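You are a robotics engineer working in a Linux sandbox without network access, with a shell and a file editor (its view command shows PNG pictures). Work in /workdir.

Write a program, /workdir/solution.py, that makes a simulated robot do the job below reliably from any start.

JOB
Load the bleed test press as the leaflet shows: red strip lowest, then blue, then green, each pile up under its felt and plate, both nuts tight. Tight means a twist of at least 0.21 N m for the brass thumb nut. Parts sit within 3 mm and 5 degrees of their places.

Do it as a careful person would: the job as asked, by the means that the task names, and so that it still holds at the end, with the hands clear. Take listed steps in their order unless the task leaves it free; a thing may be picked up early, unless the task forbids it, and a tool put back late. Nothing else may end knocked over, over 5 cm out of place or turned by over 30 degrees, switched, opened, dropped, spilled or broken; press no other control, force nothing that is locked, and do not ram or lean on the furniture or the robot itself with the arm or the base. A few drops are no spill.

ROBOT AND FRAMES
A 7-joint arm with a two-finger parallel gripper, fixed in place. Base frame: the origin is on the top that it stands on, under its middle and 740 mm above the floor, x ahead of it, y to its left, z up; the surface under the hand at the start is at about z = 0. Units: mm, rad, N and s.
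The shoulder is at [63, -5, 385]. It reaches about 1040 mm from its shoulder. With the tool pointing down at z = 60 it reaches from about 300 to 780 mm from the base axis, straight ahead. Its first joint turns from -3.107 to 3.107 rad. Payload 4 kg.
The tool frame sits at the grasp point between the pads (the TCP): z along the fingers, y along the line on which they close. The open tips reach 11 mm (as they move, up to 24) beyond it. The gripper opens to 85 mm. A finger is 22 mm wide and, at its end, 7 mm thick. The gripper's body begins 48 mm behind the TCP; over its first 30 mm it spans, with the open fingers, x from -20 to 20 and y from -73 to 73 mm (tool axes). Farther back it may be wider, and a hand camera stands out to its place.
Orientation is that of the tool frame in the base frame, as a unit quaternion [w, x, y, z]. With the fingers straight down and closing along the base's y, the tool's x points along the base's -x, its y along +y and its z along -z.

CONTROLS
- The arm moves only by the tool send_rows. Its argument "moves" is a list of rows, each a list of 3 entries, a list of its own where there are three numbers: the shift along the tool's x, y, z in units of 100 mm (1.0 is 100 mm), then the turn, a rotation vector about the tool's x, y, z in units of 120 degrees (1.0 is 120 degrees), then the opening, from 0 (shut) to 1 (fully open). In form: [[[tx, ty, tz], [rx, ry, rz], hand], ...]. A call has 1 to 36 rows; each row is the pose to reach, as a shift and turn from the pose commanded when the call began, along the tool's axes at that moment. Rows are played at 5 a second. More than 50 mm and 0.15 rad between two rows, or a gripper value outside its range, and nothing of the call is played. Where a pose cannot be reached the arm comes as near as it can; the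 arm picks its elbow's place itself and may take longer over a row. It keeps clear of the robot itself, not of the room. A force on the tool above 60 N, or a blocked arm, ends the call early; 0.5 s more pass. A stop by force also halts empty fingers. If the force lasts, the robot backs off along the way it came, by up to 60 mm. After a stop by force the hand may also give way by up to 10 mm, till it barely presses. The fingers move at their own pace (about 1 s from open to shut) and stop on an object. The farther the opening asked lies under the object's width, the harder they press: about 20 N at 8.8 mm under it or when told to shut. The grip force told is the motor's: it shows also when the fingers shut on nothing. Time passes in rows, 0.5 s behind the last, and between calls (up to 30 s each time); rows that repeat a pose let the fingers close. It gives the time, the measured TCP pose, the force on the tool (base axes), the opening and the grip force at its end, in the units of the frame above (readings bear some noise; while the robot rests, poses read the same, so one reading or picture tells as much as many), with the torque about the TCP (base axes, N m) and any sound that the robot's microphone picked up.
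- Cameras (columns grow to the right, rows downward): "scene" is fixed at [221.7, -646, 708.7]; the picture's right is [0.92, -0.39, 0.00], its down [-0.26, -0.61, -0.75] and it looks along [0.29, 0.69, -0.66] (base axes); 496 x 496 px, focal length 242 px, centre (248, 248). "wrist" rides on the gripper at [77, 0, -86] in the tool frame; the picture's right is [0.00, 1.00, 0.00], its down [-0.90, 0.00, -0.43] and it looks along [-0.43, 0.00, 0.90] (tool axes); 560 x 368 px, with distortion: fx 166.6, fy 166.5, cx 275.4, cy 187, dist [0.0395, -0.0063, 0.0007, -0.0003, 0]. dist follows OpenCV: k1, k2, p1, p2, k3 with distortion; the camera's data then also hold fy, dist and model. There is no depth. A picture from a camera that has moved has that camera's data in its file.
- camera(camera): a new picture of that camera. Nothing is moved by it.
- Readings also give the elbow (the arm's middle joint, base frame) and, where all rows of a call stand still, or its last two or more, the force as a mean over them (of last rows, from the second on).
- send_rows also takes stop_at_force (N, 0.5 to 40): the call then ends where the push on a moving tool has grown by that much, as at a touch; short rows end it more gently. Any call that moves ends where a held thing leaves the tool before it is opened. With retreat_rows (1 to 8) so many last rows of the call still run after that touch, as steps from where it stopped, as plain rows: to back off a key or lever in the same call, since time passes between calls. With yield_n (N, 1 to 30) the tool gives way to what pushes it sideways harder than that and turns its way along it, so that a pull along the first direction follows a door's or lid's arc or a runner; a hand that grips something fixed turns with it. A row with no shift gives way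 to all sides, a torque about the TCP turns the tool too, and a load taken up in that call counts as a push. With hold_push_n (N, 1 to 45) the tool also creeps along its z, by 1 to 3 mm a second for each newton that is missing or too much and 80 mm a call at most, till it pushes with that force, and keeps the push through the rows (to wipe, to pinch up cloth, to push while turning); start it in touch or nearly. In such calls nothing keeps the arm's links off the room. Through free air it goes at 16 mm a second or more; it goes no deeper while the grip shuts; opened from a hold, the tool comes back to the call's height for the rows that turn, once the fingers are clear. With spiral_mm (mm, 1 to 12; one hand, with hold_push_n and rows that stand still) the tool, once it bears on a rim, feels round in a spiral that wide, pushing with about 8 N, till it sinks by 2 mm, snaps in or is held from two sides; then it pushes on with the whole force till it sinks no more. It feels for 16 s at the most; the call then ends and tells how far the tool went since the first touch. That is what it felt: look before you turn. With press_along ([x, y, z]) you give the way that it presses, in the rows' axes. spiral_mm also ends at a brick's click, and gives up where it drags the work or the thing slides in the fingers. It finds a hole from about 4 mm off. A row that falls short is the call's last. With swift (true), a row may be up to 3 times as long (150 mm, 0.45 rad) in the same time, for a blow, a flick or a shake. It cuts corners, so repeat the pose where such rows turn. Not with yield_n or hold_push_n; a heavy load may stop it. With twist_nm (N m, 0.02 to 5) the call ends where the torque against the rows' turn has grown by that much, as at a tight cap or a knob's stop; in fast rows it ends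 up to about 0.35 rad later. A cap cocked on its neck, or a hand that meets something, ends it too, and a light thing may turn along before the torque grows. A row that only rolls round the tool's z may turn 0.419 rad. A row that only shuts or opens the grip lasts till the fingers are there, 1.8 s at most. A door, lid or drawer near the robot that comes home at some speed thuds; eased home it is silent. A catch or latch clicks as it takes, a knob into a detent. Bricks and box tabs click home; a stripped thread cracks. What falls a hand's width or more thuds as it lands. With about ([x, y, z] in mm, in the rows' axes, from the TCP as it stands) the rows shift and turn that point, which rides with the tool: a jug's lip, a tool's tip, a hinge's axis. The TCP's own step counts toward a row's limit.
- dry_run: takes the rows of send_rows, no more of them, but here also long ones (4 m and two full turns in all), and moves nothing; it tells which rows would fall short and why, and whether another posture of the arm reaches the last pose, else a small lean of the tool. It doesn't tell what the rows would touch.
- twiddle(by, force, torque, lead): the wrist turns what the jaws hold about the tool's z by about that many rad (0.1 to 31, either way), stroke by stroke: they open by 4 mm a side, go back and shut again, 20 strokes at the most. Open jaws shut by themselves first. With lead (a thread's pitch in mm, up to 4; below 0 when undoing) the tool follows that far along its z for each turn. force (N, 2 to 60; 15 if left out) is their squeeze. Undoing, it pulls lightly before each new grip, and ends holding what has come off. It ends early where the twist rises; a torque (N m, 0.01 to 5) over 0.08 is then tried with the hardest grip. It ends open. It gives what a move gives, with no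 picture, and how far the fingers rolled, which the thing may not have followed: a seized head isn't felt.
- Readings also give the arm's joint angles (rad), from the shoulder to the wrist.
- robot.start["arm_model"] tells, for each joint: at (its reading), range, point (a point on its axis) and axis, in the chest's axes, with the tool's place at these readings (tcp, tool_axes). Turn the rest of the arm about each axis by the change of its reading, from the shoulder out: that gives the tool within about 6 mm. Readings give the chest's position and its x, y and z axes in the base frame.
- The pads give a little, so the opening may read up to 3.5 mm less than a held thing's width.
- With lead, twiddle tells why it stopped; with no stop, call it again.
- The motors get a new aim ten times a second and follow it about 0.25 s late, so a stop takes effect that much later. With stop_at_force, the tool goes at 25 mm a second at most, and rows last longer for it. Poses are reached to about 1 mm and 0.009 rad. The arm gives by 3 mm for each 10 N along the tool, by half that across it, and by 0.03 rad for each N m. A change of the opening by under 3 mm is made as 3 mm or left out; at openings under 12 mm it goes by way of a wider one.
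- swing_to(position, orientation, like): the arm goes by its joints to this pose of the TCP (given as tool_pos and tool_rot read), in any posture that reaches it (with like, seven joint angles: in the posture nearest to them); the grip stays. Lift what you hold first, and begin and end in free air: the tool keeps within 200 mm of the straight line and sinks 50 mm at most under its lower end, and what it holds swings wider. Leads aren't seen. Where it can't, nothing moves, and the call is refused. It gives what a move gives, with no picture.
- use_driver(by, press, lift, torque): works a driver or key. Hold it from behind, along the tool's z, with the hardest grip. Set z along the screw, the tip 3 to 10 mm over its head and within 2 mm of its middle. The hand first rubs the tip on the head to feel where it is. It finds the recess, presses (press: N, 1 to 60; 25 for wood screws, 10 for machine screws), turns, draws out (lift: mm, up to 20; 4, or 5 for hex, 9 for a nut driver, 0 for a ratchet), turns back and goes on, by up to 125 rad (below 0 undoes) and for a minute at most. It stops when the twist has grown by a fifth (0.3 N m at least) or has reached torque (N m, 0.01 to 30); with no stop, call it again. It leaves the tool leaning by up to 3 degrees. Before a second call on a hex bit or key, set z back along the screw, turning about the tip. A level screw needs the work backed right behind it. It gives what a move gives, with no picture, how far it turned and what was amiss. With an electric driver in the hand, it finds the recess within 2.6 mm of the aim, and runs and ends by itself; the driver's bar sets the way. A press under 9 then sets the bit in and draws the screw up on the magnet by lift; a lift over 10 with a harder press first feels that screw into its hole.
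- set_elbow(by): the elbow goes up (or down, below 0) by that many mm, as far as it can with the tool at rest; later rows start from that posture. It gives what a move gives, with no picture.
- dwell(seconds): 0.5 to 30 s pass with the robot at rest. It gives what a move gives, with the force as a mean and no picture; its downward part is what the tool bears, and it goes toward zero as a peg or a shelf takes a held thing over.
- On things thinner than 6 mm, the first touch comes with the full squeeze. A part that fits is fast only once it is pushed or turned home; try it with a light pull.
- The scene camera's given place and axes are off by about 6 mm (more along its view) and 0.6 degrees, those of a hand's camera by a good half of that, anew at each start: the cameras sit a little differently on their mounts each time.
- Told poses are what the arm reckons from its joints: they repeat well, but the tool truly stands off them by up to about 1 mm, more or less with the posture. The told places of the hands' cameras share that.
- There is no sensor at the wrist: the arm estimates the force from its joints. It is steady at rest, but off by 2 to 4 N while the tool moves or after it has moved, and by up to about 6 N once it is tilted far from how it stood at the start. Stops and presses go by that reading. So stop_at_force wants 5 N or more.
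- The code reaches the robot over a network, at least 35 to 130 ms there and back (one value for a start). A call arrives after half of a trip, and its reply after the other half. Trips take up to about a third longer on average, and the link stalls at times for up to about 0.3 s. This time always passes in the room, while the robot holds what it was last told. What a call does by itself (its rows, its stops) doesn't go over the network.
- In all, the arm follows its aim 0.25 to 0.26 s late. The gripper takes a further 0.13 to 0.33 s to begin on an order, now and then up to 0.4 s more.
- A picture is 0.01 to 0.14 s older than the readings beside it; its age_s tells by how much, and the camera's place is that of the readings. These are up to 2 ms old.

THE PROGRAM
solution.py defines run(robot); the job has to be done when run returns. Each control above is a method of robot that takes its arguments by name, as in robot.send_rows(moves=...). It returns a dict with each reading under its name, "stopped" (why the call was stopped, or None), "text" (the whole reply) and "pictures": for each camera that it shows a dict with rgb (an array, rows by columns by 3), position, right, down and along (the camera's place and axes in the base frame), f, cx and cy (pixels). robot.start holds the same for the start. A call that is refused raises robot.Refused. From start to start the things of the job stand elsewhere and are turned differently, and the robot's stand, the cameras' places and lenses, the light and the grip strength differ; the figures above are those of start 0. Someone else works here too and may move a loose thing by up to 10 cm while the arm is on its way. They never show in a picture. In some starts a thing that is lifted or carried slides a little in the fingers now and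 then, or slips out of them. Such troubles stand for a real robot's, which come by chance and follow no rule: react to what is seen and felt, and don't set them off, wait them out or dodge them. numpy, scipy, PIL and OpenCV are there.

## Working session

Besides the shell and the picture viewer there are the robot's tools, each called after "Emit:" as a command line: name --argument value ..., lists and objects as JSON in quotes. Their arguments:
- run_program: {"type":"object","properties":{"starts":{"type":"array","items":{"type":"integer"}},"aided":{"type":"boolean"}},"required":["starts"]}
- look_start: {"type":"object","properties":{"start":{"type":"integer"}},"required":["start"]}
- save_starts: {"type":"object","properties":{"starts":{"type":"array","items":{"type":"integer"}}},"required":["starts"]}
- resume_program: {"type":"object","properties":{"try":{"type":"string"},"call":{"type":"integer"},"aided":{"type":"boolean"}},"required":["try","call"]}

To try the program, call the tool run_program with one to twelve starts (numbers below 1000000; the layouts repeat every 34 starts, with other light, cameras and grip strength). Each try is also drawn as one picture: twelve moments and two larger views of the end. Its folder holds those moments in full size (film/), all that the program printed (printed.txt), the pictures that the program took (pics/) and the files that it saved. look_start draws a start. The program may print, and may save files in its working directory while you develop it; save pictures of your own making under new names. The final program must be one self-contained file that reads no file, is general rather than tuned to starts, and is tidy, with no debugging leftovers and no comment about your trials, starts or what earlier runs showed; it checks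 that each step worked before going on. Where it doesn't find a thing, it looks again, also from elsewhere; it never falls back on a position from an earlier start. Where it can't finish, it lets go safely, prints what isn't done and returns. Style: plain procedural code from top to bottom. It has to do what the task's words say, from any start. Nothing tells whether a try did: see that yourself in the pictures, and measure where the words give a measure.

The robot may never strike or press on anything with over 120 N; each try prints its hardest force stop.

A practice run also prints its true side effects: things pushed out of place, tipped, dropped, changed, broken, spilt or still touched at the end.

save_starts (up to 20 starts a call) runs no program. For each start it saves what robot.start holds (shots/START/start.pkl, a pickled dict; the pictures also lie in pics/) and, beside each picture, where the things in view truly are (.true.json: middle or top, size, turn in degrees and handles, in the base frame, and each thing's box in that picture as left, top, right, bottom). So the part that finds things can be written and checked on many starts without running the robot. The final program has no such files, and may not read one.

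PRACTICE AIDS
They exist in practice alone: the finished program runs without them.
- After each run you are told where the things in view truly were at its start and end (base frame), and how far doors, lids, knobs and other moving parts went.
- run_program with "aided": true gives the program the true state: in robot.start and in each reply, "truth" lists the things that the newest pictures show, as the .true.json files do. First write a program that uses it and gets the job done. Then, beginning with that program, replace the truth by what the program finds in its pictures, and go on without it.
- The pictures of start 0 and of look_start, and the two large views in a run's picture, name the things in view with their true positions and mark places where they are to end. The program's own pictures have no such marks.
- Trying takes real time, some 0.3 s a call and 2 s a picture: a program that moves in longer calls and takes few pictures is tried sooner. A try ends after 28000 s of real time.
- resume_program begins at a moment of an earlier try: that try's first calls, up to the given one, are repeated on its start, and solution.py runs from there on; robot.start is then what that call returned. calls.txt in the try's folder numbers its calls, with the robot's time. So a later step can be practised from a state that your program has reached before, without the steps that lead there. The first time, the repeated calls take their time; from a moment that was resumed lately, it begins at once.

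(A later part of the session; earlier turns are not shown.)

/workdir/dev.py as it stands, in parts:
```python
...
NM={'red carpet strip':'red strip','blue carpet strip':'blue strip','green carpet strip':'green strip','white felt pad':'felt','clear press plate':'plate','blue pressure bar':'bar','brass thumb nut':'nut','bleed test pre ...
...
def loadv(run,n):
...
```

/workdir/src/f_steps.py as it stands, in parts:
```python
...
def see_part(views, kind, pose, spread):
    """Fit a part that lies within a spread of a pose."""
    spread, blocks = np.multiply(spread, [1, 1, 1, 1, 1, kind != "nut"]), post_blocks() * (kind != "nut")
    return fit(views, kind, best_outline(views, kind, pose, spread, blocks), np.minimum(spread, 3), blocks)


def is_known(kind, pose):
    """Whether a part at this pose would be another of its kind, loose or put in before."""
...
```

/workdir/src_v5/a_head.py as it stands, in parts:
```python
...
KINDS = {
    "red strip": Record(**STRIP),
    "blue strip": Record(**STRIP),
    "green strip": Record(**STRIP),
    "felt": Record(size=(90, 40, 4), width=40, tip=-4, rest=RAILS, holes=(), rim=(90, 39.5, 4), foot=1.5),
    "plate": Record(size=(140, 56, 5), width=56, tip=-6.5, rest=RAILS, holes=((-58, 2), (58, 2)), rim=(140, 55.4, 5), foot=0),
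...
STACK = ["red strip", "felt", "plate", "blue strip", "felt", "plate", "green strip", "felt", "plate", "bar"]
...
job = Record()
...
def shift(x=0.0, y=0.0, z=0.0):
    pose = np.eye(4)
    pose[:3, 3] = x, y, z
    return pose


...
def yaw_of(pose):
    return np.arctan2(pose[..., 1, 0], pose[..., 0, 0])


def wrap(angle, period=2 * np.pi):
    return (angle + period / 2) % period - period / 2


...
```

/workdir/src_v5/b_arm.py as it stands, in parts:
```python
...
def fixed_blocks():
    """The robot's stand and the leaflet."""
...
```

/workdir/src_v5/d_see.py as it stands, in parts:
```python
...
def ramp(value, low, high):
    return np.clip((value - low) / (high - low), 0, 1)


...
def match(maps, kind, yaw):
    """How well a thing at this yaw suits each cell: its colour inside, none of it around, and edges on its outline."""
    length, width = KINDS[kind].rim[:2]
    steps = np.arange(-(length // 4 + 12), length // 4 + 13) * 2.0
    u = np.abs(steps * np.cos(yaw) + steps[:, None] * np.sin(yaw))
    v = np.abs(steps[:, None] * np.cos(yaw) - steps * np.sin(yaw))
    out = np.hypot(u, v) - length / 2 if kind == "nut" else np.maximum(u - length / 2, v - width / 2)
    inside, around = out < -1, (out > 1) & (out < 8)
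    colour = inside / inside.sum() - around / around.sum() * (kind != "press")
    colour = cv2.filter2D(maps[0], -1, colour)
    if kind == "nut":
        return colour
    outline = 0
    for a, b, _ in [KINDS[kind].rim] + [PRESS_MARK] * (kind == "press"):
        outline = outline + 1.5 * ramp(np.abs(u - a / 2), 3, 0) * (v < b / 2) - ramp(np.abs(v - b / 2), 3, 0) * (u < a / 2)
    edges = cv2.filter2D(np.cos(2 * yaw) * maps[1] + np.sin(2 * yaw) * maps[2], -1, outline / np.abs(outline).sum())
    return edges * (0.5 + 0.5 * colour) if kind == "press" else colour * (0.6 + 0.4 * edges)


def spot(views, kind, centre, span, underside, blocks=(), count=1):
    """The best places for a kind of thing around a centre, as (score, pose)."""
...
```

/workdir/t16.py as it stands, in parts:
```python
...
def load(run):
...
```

View /workdir/pics/a.png

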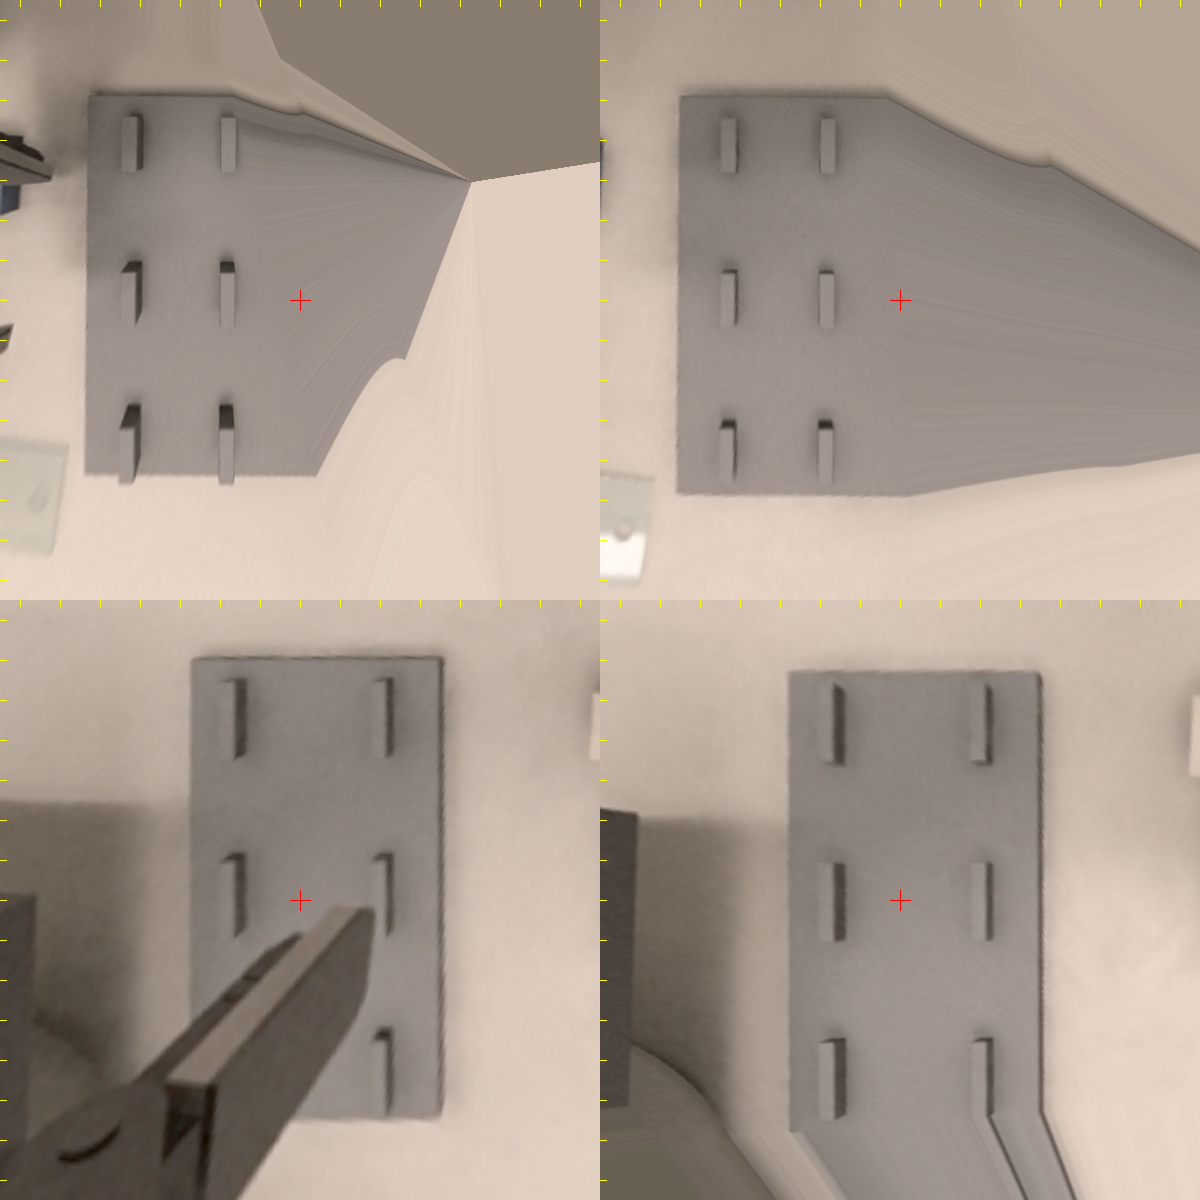

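```bash
cd /workdir && cat > t37.py <<'E'
# collect stray-search cases: (run,start,views,kind,point,truth)
from dev import *
cases=[]
for d in sorted(glob.glob('runs/028_*')+glob.glob('runs/02[157]_*')+glob.glob('runs/029_*')):
    run,s=int(d[5:8]),int(d.split('start')[1])
    recs=[pickle.load(open(f,'rb')) for f in sorted(glob.glob(d+'/v*.pkl'))]
    groups=[];cur=[]
    for n,r in enumerate(recs):
        key=r['by'][1] if r['by'][0]=='look_round' else None
        if cur and (key!=cur[0][1] or len(cur)==4): groups.append(cur);cur=[]
        if key in('find_again','survey_press','search_widely'): cur.append((n,key))
    seen=set()
    for g in groups:
        ns=[n for n,_ in g]; r=recs[ns[-1]]; J=r['job']
        if r['tool'][2,3]>200 or len(ns)<3 or J['stacked']>=len(STACK): continue
        kind=STACK[J['stacked']]
        point=np.mean([recs[n]['tool'][:3,3] for n in ns],0)
        T={tuple(t['centre']):t for n in ns for t in recs[n]['truth'] if NM.get(t['name'])==kind}
        T=[t for t in T.values() if not any(p.kind==kind and np.hypot(*(p.pose[:2,3]-t['centre'][:2]))<15 for p in J['parts'])
           and not (np.hypot(*(J['press'][:2,3]-t['centre'][:2]))<12 and t['centre'][2]<J['level']-1)]
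        t=min(T,key=lambda t:np.hypot(*(point[:2]-t['centre'][:2]))) if T else None
        far=np.hypot(*(point[:2]-t['centre'][:2])) if t else 999
        key=(kind,J['stacked'],tuple(np.round(np.array(t['centre'])/4)) if t else None,tuple(np.round(point[:2]/60)))
        if key in seen: continue
        seen.add(key); cases.append(Record(run=(run,s),ns=ns,kind=kind,point=point,t=t,far=far))
pickle.dump(cases,open('strays.pkl','wb'))
import collections
print(collections.Counter((c.kind[-5:],c.far<130) for c in cases))
E
python3 t37.py
cat > t38.py <<'E'
# spot scores for stray felts / plates: rank of the true place
from dev import *
cases=[c for c in pickle.load(open('strays.pkl','rb')) if c.far<130 and c.kind=='felt']
def match2(maps,kind,yaw):
    length, width = KINDS[kind].rim[:2]
    steps = np.arange(-(length // 4 + 12), length // 4 + 13) * 2.0
    u = np.abs(steps * np.cos(yaw) + steps[:, None] * np.sin(yaw))
    v = np.abs(steps[:, None] * np.cos(yaw) - steps * np.sin(yaw))
    out = np.maximum(u - length / 2, v - width / 2)
    inside = out < -1
    colour = cv2.filter2D(maps[0], -1, inside / inside.sum())
    a,b=length,width
    outline = 1.5 * ramp(np.abs(u - a / 2), 3, 0) * (v < b / 2) - ramp(np.abs(v - b / 2), 3, 0) * (u < a / 2)
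    edges = cv2.filter2D(np.cos(2 * yaw) * maps[1] + np.sin(2 * yaw) * maps[2], -1, outline / np.abs(outline).sum())
    return edges*colour
m1=match
for c in cases[::2]:
    vs=[loadv(c.run,n) for n in c.ns]; row=[]
    for m in (m1,match2):
        match=m
        S=sorted([f for z in (0,9,18,27,job.level) for f in spot(vs,c.kind,c.point,130,z,fixed_blocks(),3)],key=lambda f:-f[0])
        ok=[np.hypot(*(p[:2,3]-c.t['centre'][:2]))<9 and abs(p[2,3]+2-c.t['centre'][2])<8 and abs(wrap(np.degrees(yaw_of(p))-c.t['yaw'],180))<8 for _,p in S]
        k=ok.index(True) if any(ok) else -1
        row.append('rank %2d s%.2f top %.2f'%(k,S[k][0]*(k>=0),S[0][0]))
    print(c.run,c.ns[0],c.t['centre'],c.t['tilt'],'far %d'%c.far,*row)
E
time python3 t38.py
```

```text
Counter({('felt', np.True_): 78, ('felt', np.False_): 40, ('strip', np.True_): 36, ('plate', np.True_): 33, ('strip', np.False_): 7, ('bar', np.True_): 5, ('plate', np.False_): 4, ('bar', np.False_): 1})
(21, 10) 19 [378.0, 200.0, 31.0] 0 far 2 rank  2 s0.32 top 0.38 rank  2 s0.32 top 0.38
(21, 13) 50 [540.0, 187.0, 51.0] 0 far 5 rank  0 s0.52 top 0.52 rank  0 s0.52 top 0.52
(25, 16) 44 [768.0, 315.0, 19.0] 0 far 72 rank  0 s0.89 top 0.89 rank  0 s0.89 top 0.89
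(25, 16) 109 [714.0, 255.0, 18.0] 22 far 11 rank  0 s0.89 top 0.89 rank  0 s0.89 top 0.89
(28, 34) 17 [430.0, 97.0, 2.0] 0 far 102 rank -1 s0.00 top 0.35 rank -1 s0.00 top 0.35
(28, 34) 31 [430.0, 97.0, 2.0] 0 far 128 rank -1 s0.00 top 0.32 rank -1 s0.00 top 0.32
(28, 34) 57 [430.0, 97.0, 2.0] 0 far 120 rank -1 s0.00 top 0.32 rank -1 s0.00 top 0.32
(28, 36) 104 [429.0, 158.0, 2.0] 0 far 91 rank -1 s0.00 top 0.27 rank -1 s0.00 top 0.27
(28, 38) 71 [274.0, 428.0, 2.0] 180 far 73 rank  3 s0.24 top 0.31 rank  3 s0.24 top 0.31
(28, 38) 79 [327.0, 430.0, 2.0] 180 far 8 rank -1 s0.00 top 0.23 rank -1 s0.00 top 0.23
(28, 40) 21 [429.0, -158.0, 12.0] 30 far 0 rank -1 s0.00 top 0.26 rank -1 s0.00 top 0.26
(28, 42) 17 [519.0, 336.0, 2.0] 0 far 86 rank -1 s0.00 top 0.23 rank -1 s0.00 top 0.23
(28, 42) 48 [518.0, 314.0, 2.0] 180 far 64 rank -1 s0.00 top 0.24 rank -1 s0.00 top 0.24
(28, 42) 62 [545.0, 360.0, 2.0] 180 far 113 rank -1 s0.00 top 0.24 rank -1 s0.00 top 0.24
(28, 44) 19 [380.0, 199.0, 31.0] 0 far 1 rank  3 s0.32 top 0.38 rank  3 s0.32 top 0.38
(28, 44) 47 [383.0, 128.0, 11.0] 19 far 9 rank  0 s0.45 top 0.45 rank  0 s0.45 top 0.45
(28, 44) 55 [395.0, 127.0, 2.0] 0 far 49 rank  4 s0.22 top 0.26 rank  4 s0.22 top 0.26
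(28, 44) 63 [432.0, 105.0, 2.0] 0 far 16 rank -1 s0.00 top 0.26 rank -1 s0.00 top 0.26
(28, 44) 81 [432.0, 105.0, 2.0] 0 far 73 rank -1 s0.00 top 0.26 rank -1 s0.00 top 0.26
(28, 44) 121 [432.0, 105.0, 2.0] 0 far 78 rank -1 s0.00 top 0.26 rank -1 s0.00 top 0.26
(28, 46) 42 [4.0, -441.0, 18.0] 21 far 3 rank  0 s0.86 top 0.86 rank  0 s0.86 top 0.86
(28, 48) 52 [542.0, 122.0, 24.0] 29 far 3 rank  0 s0.33 top 0.33 rank  0 s0.33 top 0.33
(28, 48) 70 [431.0, 195.0, 51.0] 0 far 5 rank  0 s0.46 top 0.46 rank  0 s0.46 top 0.46
(28, 48) 120 [431.0, 130.0, 2.0] 0 far 69 rank  0 s0.26 top 0.26 rank  0 s0.26 top 0.26
(28, 48) 128 [474.0, 105.0, 2.0] 0 far 104 rank -1 s0.00 top 0.25 rank -1 s0.00 top 0.25
(28, 48) 149 [474.0, 105.0, 2.0] 0 far 58 rank -1 s0.00 top 0.33 rank -1 s0.00 top 0.33
(28, 48) 157 [456.0, 99.0, 2.0] 0 far 58 rank -1 s0.00 top 0.33 rank -1 s0.00 top 0.33
(28, 48) 171 [436.0, 218.0, 51.0] 0 far 19 rank -1 s0.00 top 0.28 rank -1 s0.00 top 0.28
(28, 50) 72 [431.0, 203.0, 51.0] 0 far 3 rank  0 s0.54 top 0.54 rank  0 s0.54 top 0.54
(28, 50) 132 [431.0, 211.0, 70.0] 0 far 11 rank  0 s0.70 top 0.70 rank  0 s0.70 top 0.70
(28, 50) 144 [431.0, 228.0, 70.0] 0 far 28 rank  0 s0.66 top 0.66 rank  0 s0.66 top 0.66
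(28, 50) 188 [426.0, 269.0, 8.0] 164 far 118 rank  0 s0.65 top 0.65 rank  0 s0.65 top 0.65
(28, 50) 196 [405.0, 267.0, 8.0] 163 far 38 rank  0 s0.57 top 0.57 rank  0 s0.57 top 0.57
(28, 54) 48 [129.0, -428.0, 11.0] 28 far 71 rank  2 s0.26 top 0.29 rank  2 s0.26 top 0.29
(28, 54) 56 [129.0, -444.0, 10.0] 24 far 73 rank  1 s0.28 top 0.29 rank  1 s0.28 top 0.29
(28, 54) 64 [121.0, -476.0, 2.0] 0 far 92 rank -1 s0.00 top 0.29 rank -1 s0.00 top 0.29
(28, 66) 48 [430.0, 250.0, 51.0] 0 far 0 rank  0 s0.45 top 0.45 rank  0 s0.45 top 0.45
(28, 66) 68 [430.0, 176.0, 2.0] 0 far 0 rank  0 s0.30 top 0.30 rank  0 s0.30 top 0.30
(28, 66) 76 [475.0, 150.0, 2.0] 0 far 8 rank -1 s0.00 top 0.28 rank -1 s0.00 top 0.28
real	1m9.958s
user	1m9.774s
sys	0m0.140s
```

```bash
cd /workdir && sed -i 's/^        match=m$/        dev.match=m/; s/^from dev import \*/from dev import *\nimport dev/; s/for m in (m1,match2)/for m in (match2,)/' t38.py && time python3 t38.py
```

```text
(21, 10) 19 [378.0, 200.0, 31.0] 0 far 2 rank  0 s0.73 top 0.73
(21, 13) 50 [540.0, 187.0, 51.0] 0 far 5 rank  0 s0.74 top 0.74
(25, 16) 44 [768.0, 315.0, 19.0] 0 far 72 rank  0 s0.94 top 0.94
(25, 16) 109 [714.0, 255.0, 18.0] 22 far 11 rank  0 s0.83 top 0.83
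(28, 34) 17 [430.0, 97.0, 2.0] 0 far 102 rank  0 s0.89 top 0.89
(28, 34) 31 [430.0, 97.0, 2.0] 0 far 128 rank  0 s0.87 top 0.87
(28, 34) 57 [430.0, 97.0, 2.0] 0 far 120 rank  0 s0.89 top 0.89
(28, 36) 104 [429.0, 158.0, 2.0] 0 far 91 rank  0 s0.87 top 0.87
(28, 38) 71 [274.0, 428.0, 2.0] 180 far 73 rank  0 s0.85 top 0.85
(28, 38) 79 [327.0, 430.0, 2.0] 180 far 8 rank  0 s0.87 top 0.87
(28, 40) 21 [429.0, -158.0, 12.0] 30 far 0 rank  0 s0.78 top 0.78
(28, 42) 17 [519.0, 336.0, 2.0] 0 far 86 rank  0 s0.87 top 0.87
(28, 42) 48 [518.0, 314.0, 2.0] 180 far 64 rank  0 s0.80 top 0.80
(28, 42) 62 [545.0, 360.0, 2.0] 180 far 113 rank  0 s0.89 top 0.89
(28, 44) 19 [380.0, 199.0, 31.0] 0 far 1 rank  0 s0.76 top 0.76
(28, 44) 47 [383.0, 128.0, 11.0] 19 far 9 rank  0 s0.70 top 0.70
(28, 44) 55 [395.0, 127.0, 2.0] 0 far 49 rank  0 s0.80 top 0.80
(28, 44) 63 [432.0, 105.0, 2.0] 0 far 16 rank  0 s0.84 top 0.84
(28, 44) 81 [432.0, 105.0, 2.0] 0 far 73 rank  0 s0.85 top 0.85
(28, 44) 121 [432.0, 105.0, 2.0] 0 far 78 rank  0 s0.84 top 0.84
(28, 46) 42 [4.0, -441.0, 18.0] 21 far 3 rank  0 s0.86 top 0.86
(28, 48) 52 [542.0, 122.0, 24.0] 29 far 3 rank  0 s0.51 top 0.51
(28, 48) 70 [431.0, 195.0, 51.0] 0 far 5 rank  0 s0.71 top 0.71
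(28, 48) 120 [431.0, 130.0, 2.0] 0 far 69 rank  0 s0.83 top 0.83
(28, 48) 128 [474.0, 105.0, 2.0] 0 far 104 rank  0 s0.89 top 0.89
(28, 48) 149 [474.0, 105.0, 2.0] 0 far 58 rank  0 s0.87 top 0.87
(28, 48) 157 [456.0, 99.0, 2.0] 0 far 58 rank  0 s0.87 top 0.87
(28, 48) 171 [436.0, 218.0, 51.0] 0 far 19 rank -1 s0.00 top 0.89
(28, 50) 72 [431.0, 203.0, 51.0] 0 far 3 rank  0 s0.72 top 0.72
(28, 50) 132 [431.0, 211.0, 70.0] 0 far 11 rank  0 s0.80 top 0.80
(28, 50) 144 [431.0, 228.0, 70.0] 0 far 28 rank  0 s0.81 top 0.81
(28, 50) 188 [426.0, 269.0, 8.0] 164 far 118 rank  0 s0.74 top 0.74
(28, 50) 196 [405.0, 267.0, 8.0] 163 far 38 rank  0 s0.61 top 0.61
(28, 54) 48 [129.0, -428.0, 11.0] 28 far 71 rank  1 s0.51 top 0.51
(28, 54) 56 [129.0, -444.0, 10.0] 24 far 73 rank  0 s0.64 top 0.64
(28, 54) 64 [121.0, -476.0, 2.0] 0 far 92 rank  0 s0.86 top 0.86
(28, 66) 48 [430.0, 250.0, 51.0] 0 far 0 rank  0 s0.69 top 0.69
(28, 66) 68 [430.0, 176.0, 2.0] 0 far 0 rank  0 s0.86 top 0.86
(28, 66) 76 [475.0, 150.0, 2.0] 0 far 8 rank  0 s0.87 top 0.87
real	0m35.214s
user	0m35.149s
sys	0m0.048s
```

```bash
cd /workdir && python3 - <<'E'
p='src/d_see.py'; s=open(p).read()
s=s.replace('''    """How well a thing at this yaw suits each cell: its colour inside, none of it around, and edges on its outline."""''','''    """How well a thing at this yaw suits each cell: its colour inside, edges on its outline and, unless it is as pale as the table, another colour around."""''')
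s=s.replace('''around / around.sum() * (kind != "press")''','''around / around.sum() * (kind not in ("press", "felt"))''')
s=s.replace('''    return edges * (0.5 + 0.5 * colour) if kind == "press" else colour * (0.6 + 0.4 * edges)''','''    return {"press": edges * (0.5 + 0.5 * colour), "felt": edges * colour}.get(kind, colour * (0.6 + 0.4 * edges))''')
open(p,'w').write(s)
E
cat > t39.py <<'E'
from dev import *
import multiprocessing as mp
cases=pickle.load(open('strays.pkl','rb'))
def work(c):
    vs=[loadv(c.run,n) for n in c.ns]; kind,point=c.kind,c.point
    undersides = {0, 9, 18, 27} | ({job.level, job.level + 8} if np.linalg.norm(point[:2] - job.centre[:2]) < 200 else set())
    spots = sorted([f for z in undersides for f in spot(vs, kind, point, 130, z, fixed_blocks(), 3) if f[0] > 0.15],key=lambda f:-f[0])[:10]
    out=[]
    T=[t for v in vs for t in v.truth if NM.get(t['name'])==kind]
    for sc,p in spots:
        f=see_part(vs,kind,p,(3,3,4,8,6,3))
        if f.pose[2,3]<-3 or is_known(kind,f.pose): continue
        cen=(f.pose@shift(z=KINDS[kind].size[2]/2+8*(kind=='bar')))[:3,3]
        ok=any(np.linalg.norm(cen-t['centre'])<5 and abs(wrap(np.degrees(yaw_of(f.pose))-t['yaw'],180))<5 for t in T)
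        nearby=any(np.linalg.norm(cen-t['centre'])<15 for t in T)
        out.append((sc,f.merit,f.share,ok,nearby,f.pose))
    return out
if __name__=='__main__':
    R=mp.Pool(2).map(work,cases); pickle.dump(R,open('strayfits.pkl','wb'))
E
cat > t40.py <<'E'
from dev import *
cases=pickle.load(open('strays.pkl','rb')); R=pickle.load(open('strayfits.pkl','rb'))
for c,r in zip(cases,R):
    tr=max([(m,sc) for sc,m,sh,ok,nb,p in r if ok] or [(0,0)]); nb=max([(m,sc) for sc,m,sh,ok,nb,p in r if nb and not ok] or [(0,0)]); fa=max([(m,sc) for sc,m,sh,ok,nb,p in r if not nb] or [(0,0)])
    if c.far<130 and (tr[0]<0.65 or tr[1]<0.4 or nb[0]>tr[0]) or fa[0]>0.5: print(c.run,c.ns[0],c.kind,c.t and (c.t['centre'],c.t['tilt']),'far %d'%c.far,'true m%.2f s%.2f  near m%.2f s%.2f  false m%.2f s%.2f'%(*tr,*nb,*fa))
E
time python3 t39.py; python3 t40.py
```

```text
(21, 10) 19 felt ([378.0, 200.0, 31.0], 0) far 2 true m0.85 s0.73  near m0.00 s0.00  false m0.63 s0.38
(21, 13) 44 felt ([539.0, 186.0, 51.0], 0) far 7 true m0.92 s0.74  near m0.00 s0.00  false m0.63 s0.27
(21, 13) 50 felt ([540.0, 187.0, 51.0], 0) far 5 true m0.90 s0.74  near m0.00 s0.00  false m0.57 s0.25
(21, 6) 26 blue strip ([433.0, -100.0, 43.0], 0) far 1 true m0.97 s0.85  near m0.00 s0.00  false m0.55 s0.50
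(21, 6) 32 blue strip ([648.0, 12.0, 23.0], 0) far 245 true m0.00 s0.00  near m0.00 s0.00  false m0.58 s0.46
(21, 8) 44 plate ([519.0, 368.0, 3.0], 0) far 117 true m0.74 s0.34  near m0.00 s0.00  false m0.14 s0.19
(21, 8) 54 plate ([522.0, 363.0, 3.0], 0) far 112 true m0.77 s0.37  near m0.00 s0.00  false m0.10 s0.21
(25, 16) 40 felt ([768.0, 315.0, 19.0], 0) far 354 true m0.00 s0.00  near m0.00 s0.00  false m0.53 s0.27
(25, 16) 95 felt ([770.0, 314.0, 19.0], 0) far 358 true m0.00 s0.00  near m0.00 s0.00  false m0.52 s0.29
(25, 16) 105 felt ([714.0, 255.0, 18.0], 22) far 289 true m0.00 s0.00  near m0.00 s0.00  false m0.51 s0.31
(25, 16) 115 felt ([763.0, 274.0, 15.0], 14) far 341 true m0.00 s0.00  near m0.00 s0.00  false m0.52 s0.30
(27, 29) 40 blue strip ([603.0, 319.0, 23.0], 0) far 209 true m0.00 s0.00  near m0.00 s0.00  false m0.52 s0.34
(27, 29) 44 blue strip ([603.0, 319.0, 23.0], 0) far 5 true m0.72 s0.64  near m0.00 s0.00  false m0.64 s0.56
(27, 33) 23 blue strip ([656.0, 278.0, 23.0], 0) far 227 true m0.00 s0.00  near m0.00 s0.00  false m0.64 s0.49
(28, 34) 21 felt ([430.0, 97.0, 2.0], 0) far 1 true m1.00 s0.89  near m0.00 s0.00  false m0.54 s0.40
(28, 34) 49 felt ([430.0, 97.0, 2.0], 0) far 87 true m1.00 s0.89  near m0.00 s0.00  false m0.58 s0.43
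(28, 34) 65 felt ([430.0, 97.0, 2.0], 0) far 195 true m0.00 s0.00  near m0.00 s0.00  false m0.77 s0.37
(28, 34) 83 felt ([430.0, 97.0, 2.0], 0) far 152 true m0.00 s0.00  near m0.72 s0.43  false m0.80 s0.52
(28, 34) 109 felt ([430.0, 97.0, 2.0], 0) far 193 true m0.00 s0.00  near m0.00 s0.00  false m0.64 s0.36
(28, 36) 31 plate ([432.0, 131.0, 3.0], 0) far 118 true m0.67 s0.27  near m0.35 s0.24  false m0.19 s0.22
(28, 36) 35 plate ([432.0, 131.0, 3.0], 0) far 2 true m0.70 s0.29  near m0.56 s0.21  false m0.27 s0.18
(28, 36) 44 blue strip ([431.0, 182.0, 6.0], 0) far 68 true m0.82 s0.60  near m0.00 s0.00  false m0.67 s0.49
(28, 36) 52 blue strip ([445.0, 135.0, 6.0], 0) far 115 true m1.00 s0.92  near m0.00 s0.00  false m0.66 s0.44
(28, 36) 66 felt ([430.0, 249.0, 51.0], 0) far 0 true m0.97 s0.77  near m0.00 s0.00  false m0.53 s0.29
(28, 36) 94 green strip ([430.0, 240.0, 63.0], 0) far 9 true m0.95 s0.88  near m0.00 s0.00  false m0.66 s0.26
(28, 36) 104 felt ([429.0, 158.0, 2.0], 0) far 91 true m0.98 s0.87  near m0.00 s0.00  false m0.61 s0.30
(28, 36) 108 felt ([429.0, 158.0, 2.0], 0) far 1 true m0.97 s0.87  near m0.00 s0.00  false m0.58 s0.26
(28, 36) 145 felt ([429.0, 158.0, 2.0], 0) far 195 true m0.00 s0.00  near m0.00 s0.00  false m0.58 s0.30
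(28, 36) 161 felt ([429.0, 158.0, 2.0], 0) far 200 true m0.00 s0.00  near m0.00 s0.00  false m0.54 s0.32
(28, 36) 189 felt ([429.0, 158.0, 2.0], 0) far 133 true m0.94 s0.70  near m0.00 s0.00  false m0.65 s0.30
(28, 38) 21 plate ([289.0, 441.0, 3.0], 180) far 88 true m0.71 s0.17  near m0.20 s0.16  false m0.00 s0.20
(28, 38) 31 plate ([289.0, 441.0, 3.0], 180) far 0 true m0.75 s0.28  near m0.57 s0.21  false m0.45 s0.19
(28, 38) 71 felt ([274.0, 428.0, 2.0], 180) far 73 true m0.89 s0.85  near m0.00 s0.00  false m0.57 s0.31
(28, 38) 75 felt ([327.0, 430.0, 2.0], 180) far 125 true m0.98 s0.88  near m0.00 s0.00  false m0.56 s0.34
(28, 38) 79 felt ([327.0, 430.0, 2.0], 180) far 8 true m1.00 s0.87  near m0.00 s0.00  false m0.61 s0.30
(28, 38) 91 felt ([327.0, 430.0, 2.0], 180) far 185 true m0.00 s0.00  near m0.00 s0.00  false m0.61 s0.32
(28, 38) 101 felt ([327.0, 430.0, 2.0], 180) far 236 true m0.00 s0.00  near m0.00 s0.00  false m0.61 s0.26
(28, 38) 120 felt ([327.0, 430.0, 2.0], 180) far 302 true m0.00 s0.00  near m0.00 s0.00  false m0.60 s0.32
(28, 38) 128 felt ([327.0, 430.0, 2.0], 180) far 364 true m0.00 s0.00  near m0.00 s0.00  false m0.62 s0.26
(28, 38) 136 felt ([327.0, 430.0, 2.0], 180) far 384 true m0.00 s0.00  near m0.00 s0.00  false m0.61 s0.27
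(28, 38) 144 felt ([327.0, 430.0, 2.0], 180) far 384 true m0.00 s0.00  near m0.00 s0.00  false m0.66 s0.30
(28, 38) 152 felt ([327.0, 430.0, 2.0], 180) far 291 true m0.00 s0.00  near m0.00 s0.00  false m0.59 s0.32
(28, 40) 17 felt ([429.0, -158.0, 12.0], 30) far 58 true m0.83 s0.39  near m0.00 s0.00  false m0.75 s0.41
(28, 40) 21 felt ([429.0, -158.0, 12.0], 30) far 0 true m0.94 s0.34  near m0.00 s0.00  false m0.72 s0.35
(28, 40) 35 felt ([429.0, -158.0, 12.0], 30) far 82 true m1.00 s0.67  near m0.00 s0.00  false m0.68 s0.37
(28, 42) 17 felt ([519.0, 336.0, 2.0], 0) far 86 true m1.00 s0.87  near m0.66 s0.40  false m0.65 s0.38
(28, 42) 21 felt ([519.0, 336.0, 2.0], 0) far 1 true m0.98 s0.85  near m0.00 s0.00  false m0.71 s0.39
(28, 42) 31 plate ([520.0, 340.0, 3.0], 0) far 90 true m0.83 s0.30  near m0.66 s0.28  false m0.33 s0.25
(28, 42) 82 felt ([545.0, 360.0, 2.0], 180) far 256 true m0.00 s0.00  near m0.00 s0.00  false m0.55 s0.45
(28, 44) 19 felt ([380.0, 199.0, 31.0], 0) far 1 true m0.89 s0.39  near m0.00 s0.00  false m0.57 s0.40
(28, 44) 43 felt ([383.0, 128.0, 11.0], 19) far 72 true m0.94 s0.65  near m0.00 s0.00  false m0.59 s0.32
(28, 44) 47 felt ([383.0, 128.0, 11.0], 19) far 9 true m0.97 s0.70  near m0.00 s0.00  false m0.54 s0.28
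(28, 44) 51 felt ([395.0, 127.0, 2.0], 0) far 74 true m0.96 s0.70  near m0.00 s0.00  false m0.65 s0.29
(28, 44) 55 felt ([395.0, 127.0, 2.0], 0) far 49 true m0.96 s0.38  near m0.00 s0.00  false m0.60 s0.29
(28, 44) 59 felt ([432.0, 105.0, 2.0], 0) far 108 true m0.95 s0.46  near m0.00 s0.00  false m0.58 s0.36
(28, 44) 63 felt ([432.0, 105.0, 2.0], 0) far 16 true m1.00 s0.84  near m0.00 s0.00  false m0.62 s0.31
(28, 44) 73 felt ([432.0, 105.0, 2.0], 0) far 123 true m0.98 s0.44  near m0.00 s0.00  false m0.59 s0.24
(28, 44) 81 felt ([432.0, 105.0, 2.0], 0) far 73 true m0.92 s0.85  near m0.00 s0.00  false m0.61 s0.29
(28, 44) 101 felt ([432.0, 105.0, 2.0], 0) far 79 true m0.98 s0.83  near m0.00 s0.00  false m0.60 s0.26
(28, 46) 17 felt ([1.0, -381.0, 17.0], 8) far 250 true m0.00 s0.00  near m0.00 s0.00  false m0.68 s0.43
(28, 46) 42 felt ([4.0, -441.0, 18.0], 21) far 3 true m1.00 s0.86  near m0.00 s0.00  false m0.56 s0.23
(28, 46) 48 felt ([-2.0, -413.0, 10.0], 0) far 233 true m0.00 s0.00  near m0.00 s0.00  false m0.52 s0.32
(28, 46) 52 felt ([-2.0, -413.0, 10.0], 0) far 29 true m1.00 s0.93  near m0.00 s0.00  false m0.56 s0.24
(28, 48) 52 felt ([542.0, 122.0, 24.0], 29) far 3 true m0.95 s0.51  near m0.00 s0.00  false m0.67 s0.35
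(28, 48) 58 felt ([539.0, 119.0, 23.0], 27) far 135 true m0.95 s0.40  near m0.00 s0.00  false m0.56 s0.34
(28, 48) 62 felt ([539.0, 119.0, 23.0], 27) far 5 true m0.98 s0.54  near m0.00 s0.00  false m0.65 s0.33
(28, 48) 99 plate ([428.0, 124.0, 3.0], 0) far 11 true m0.82 s0.34  near m0.00 s0.00  false m0.00 s0.00
(28, 48) 107 plate ([378.0, 95.0, 3.0], 0) far 2 true m0.65 s0.32  near m0.00 s0.00  false m0.08 s0.21
(28, 48) 132 felt ([474.0, 105.0, 2.0], 0) far 9 true m1.00 s0.87  near m0.00 s0.00  false m0.52 s0.26
(28, 48) 140 felt ([474.0, 105.0, 2.0], 0) far 142 true m0.96 s0.51  near m0.00 s0.00  false m0.56 s0.32
(28, 48) 195 felt ([456.0, 99.0, 2.0], 0) far 212 true m0.00 s0.00  near m0.00 s0.00  false m0.57 s0.29
(28, 50) 46 plate ([469.0, 127.0, 3.0], 0) far 81 true m0.85 s0.25  near m0.00 s0.00  false m0.13 s0.16
(28, 50) 50 plate ([469.0, 127.0, 3.0], 0) far 14 true m0.77 s0.27  near m0.00 s0.00  false m0.00 s0.00
(28, 50) 54 plate ([411.0, 127.0, 3.0], 0) far 75 true m0.74 s0.37  near m0.00 s0.00  false m0.17 s0.16
(28, 50) 58 plate ([411.0, 127.0, 3.0], 0) far 1 true m0.81 s0.35  near m0.00 s0.00  false m0.00 s0.00
(28, 50) 62 plate ([352.0, 126.0, 3.0], 0) far 107 true m0.83 s0.36  near m0.12 s0.25  false m0.08 s0.16
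(28, 50) 66 plate ([352.0, 126.0, 3.0], 0) far 1 true m0.79 s0.37  near m0.63 s0.23  false m0.21 s0.32
(28, 50) 72 felt ([431.0, 203.0, 51.0], 0) far 3 true m0.98 s0.72  near m0.00 s0.00  false m0.55 s0.29
(28, 50) 116 plate ([503.0, 120.0, 3.0], 180) far 107 true m0.81 s0.23  near m0.00 s0.00  false m0.00 s0.00
(28, 50) 120 plate ([503.0, 120.0, 3.0], 180) far 8 true m0.77 s0.21  near m0.00 s0.00  false m0.20 s0.16
(28, 50) 126 felt ([431.0, 207.0, 70.0], 0) far 7 true m0.88 s0.78  near m0.00 s0.00  false m0.58 s0.25
(28, 50) 132 felt ([431.0, 211.0, 70.0], 0) far 11 true m0.97 s0.80  near m0.00 s0.00  false m0.55 s0.28
(28, 50) 138 felt ([431.0, 224.0, 70.0], 0) far 24 true m0.97 s0.80  near m0.00 s0.00  false m0.62 s0.24
(28, 50) 144 felt ([431.0, 228.0, 70.0], 0) far 28 true m0.97 s0.81  near m0.00 s0.00  false m0.59 s0.28
(28, 50) 150 felt ([426.0, 269.0, 8.0], 164) far 70 true m0.25 s0.37  near m0.00 s0.00  false m0.59 s0.25
(28, 50) 188 felt ([426.0, 269.0, 8.0], 164) far 118 true m1.00 s0.74  near m0.00 s0.00  false m0.57 s0.32
(28, 50) 192 felt ([405.0, 267.0, 8.0], 163) far 72 true m0.92 s0.72  near m0.00 s0.00  false m0.58 s0.27
(28, 50) 200 felt ([378.0, 271.0, 8.0], 163) far 89 true m0.98 s0.79  near m0.00 s0.00  false m0.55 s0.27
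(28, 52) 13 red strip ([509.0, 101.0, 6.0], 180) far 88 true m0.00 s0.00  near m0.00 s0.00  false m0.00 s0.00
(28, 52) 17 red strip ([509.0, 101.0, 6.0], 180) far 43 true m0.04 s0.15  near m0.00 s0.00  false m0.00 s0.00
(28, 54) 34 blue strip ([200.0, -670.0, 23.0], 0) far 240 true m0.00 s0.00  near m0.00 s0.00  false m0.57 s0.38
(28, 54) 48 felt ([129.0, -428.0, 11.0], 28) far 71 true m0.91 s0.51  near m0.69 s0.30  false m0.56 s0.25
(28, 54) 52 felt ([129.0, -428.0, 11.0], 28) far 2 true m0.95 s0.36  near m0.55 s0.32  false m0.32 s0.36
(28, 54) 56 felt ([129.0, -444.0, 10.0], 24) far 73 true m0.96 s0.64  near m0.00 s0.00  false m0.56 s0.29
(28, 54) 64 felt ([121.0, -476.0, 2.0], 0) far 92 true m0.94 s0.86  near m0.00 s0.00  false m0.58 s0.36
(28, 66) 34 blue strip ([463.0, 152.0, 6.0], 0) far 103 true m1.00 s0.91  near m0.00 s0.00  false m0.62 s0.52
(28, 66) 48 felt ([430.0, 250.0, 51.0], 0) far 0 true m0.94 s0.69  near m0.00 s0.00  false m0.67 s0.28
(28, 66) 54 plate ([431.0, 250.0, 55.0], 0) far 1 true m0.76 s0.34  near m0.00 s0.00  false m0.09 s0.16
(28, 66) 64 felt ([430.0, 176.0, 2.0], 0) far 74 true m1.00 s0.41  near m0.00 s0.00  false m0.58 s0.26
(28, 66) 68 felt ([430.0, 176.0, 2.0], 0) far 0 true m1.00 s0.86  near m0.00 s0.00  false m0.55 s0.29
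(28, 66) 72 felt ([475.0, 150.0, 2.0], 0) far 109 true m1.00 s0.46  near m0.00 s0.00  false m0.57 s0.24
(28, 66) 76 felt ([475.0, 150.0, 2.0], 0) far 8 true m1.00 s0.87  near m0.00 s0.00  false m0.52 s0.40
(28, 66) 93 felt ([475.0, 150.0, 2.0], 0) far 249 true m0.00 s0.00  near m0.00 s0.00  false m0.67 s0.23
(28, 66) 109 felt ([475.0, 150.0, 2.0], 0) far 145 true m0.00 s0.00  near m0.71 s0.43  false m0.61 s0.35
(28, 66) 125 felt ([475.0, 150.0, 2.0], 0) far 243 true m0.00 s0.00  near m0.00 s0.00  false m0.54 s0.28
(28, 66) 133 felt ([475.0, 150.0, 2.0], 0) far 300 true m0.00 s0.00  near m0.00 s0.00  false m0.56 s0.28
(28, 66) 141 felt ([475.0, 150.0, 2.0], 0) far 239 true m0.00 s0.00  near m0.00 s0.00  false m0.62 s0.28
real	6m24.564s
user	12m19.607s
sys	0m4.410s
```

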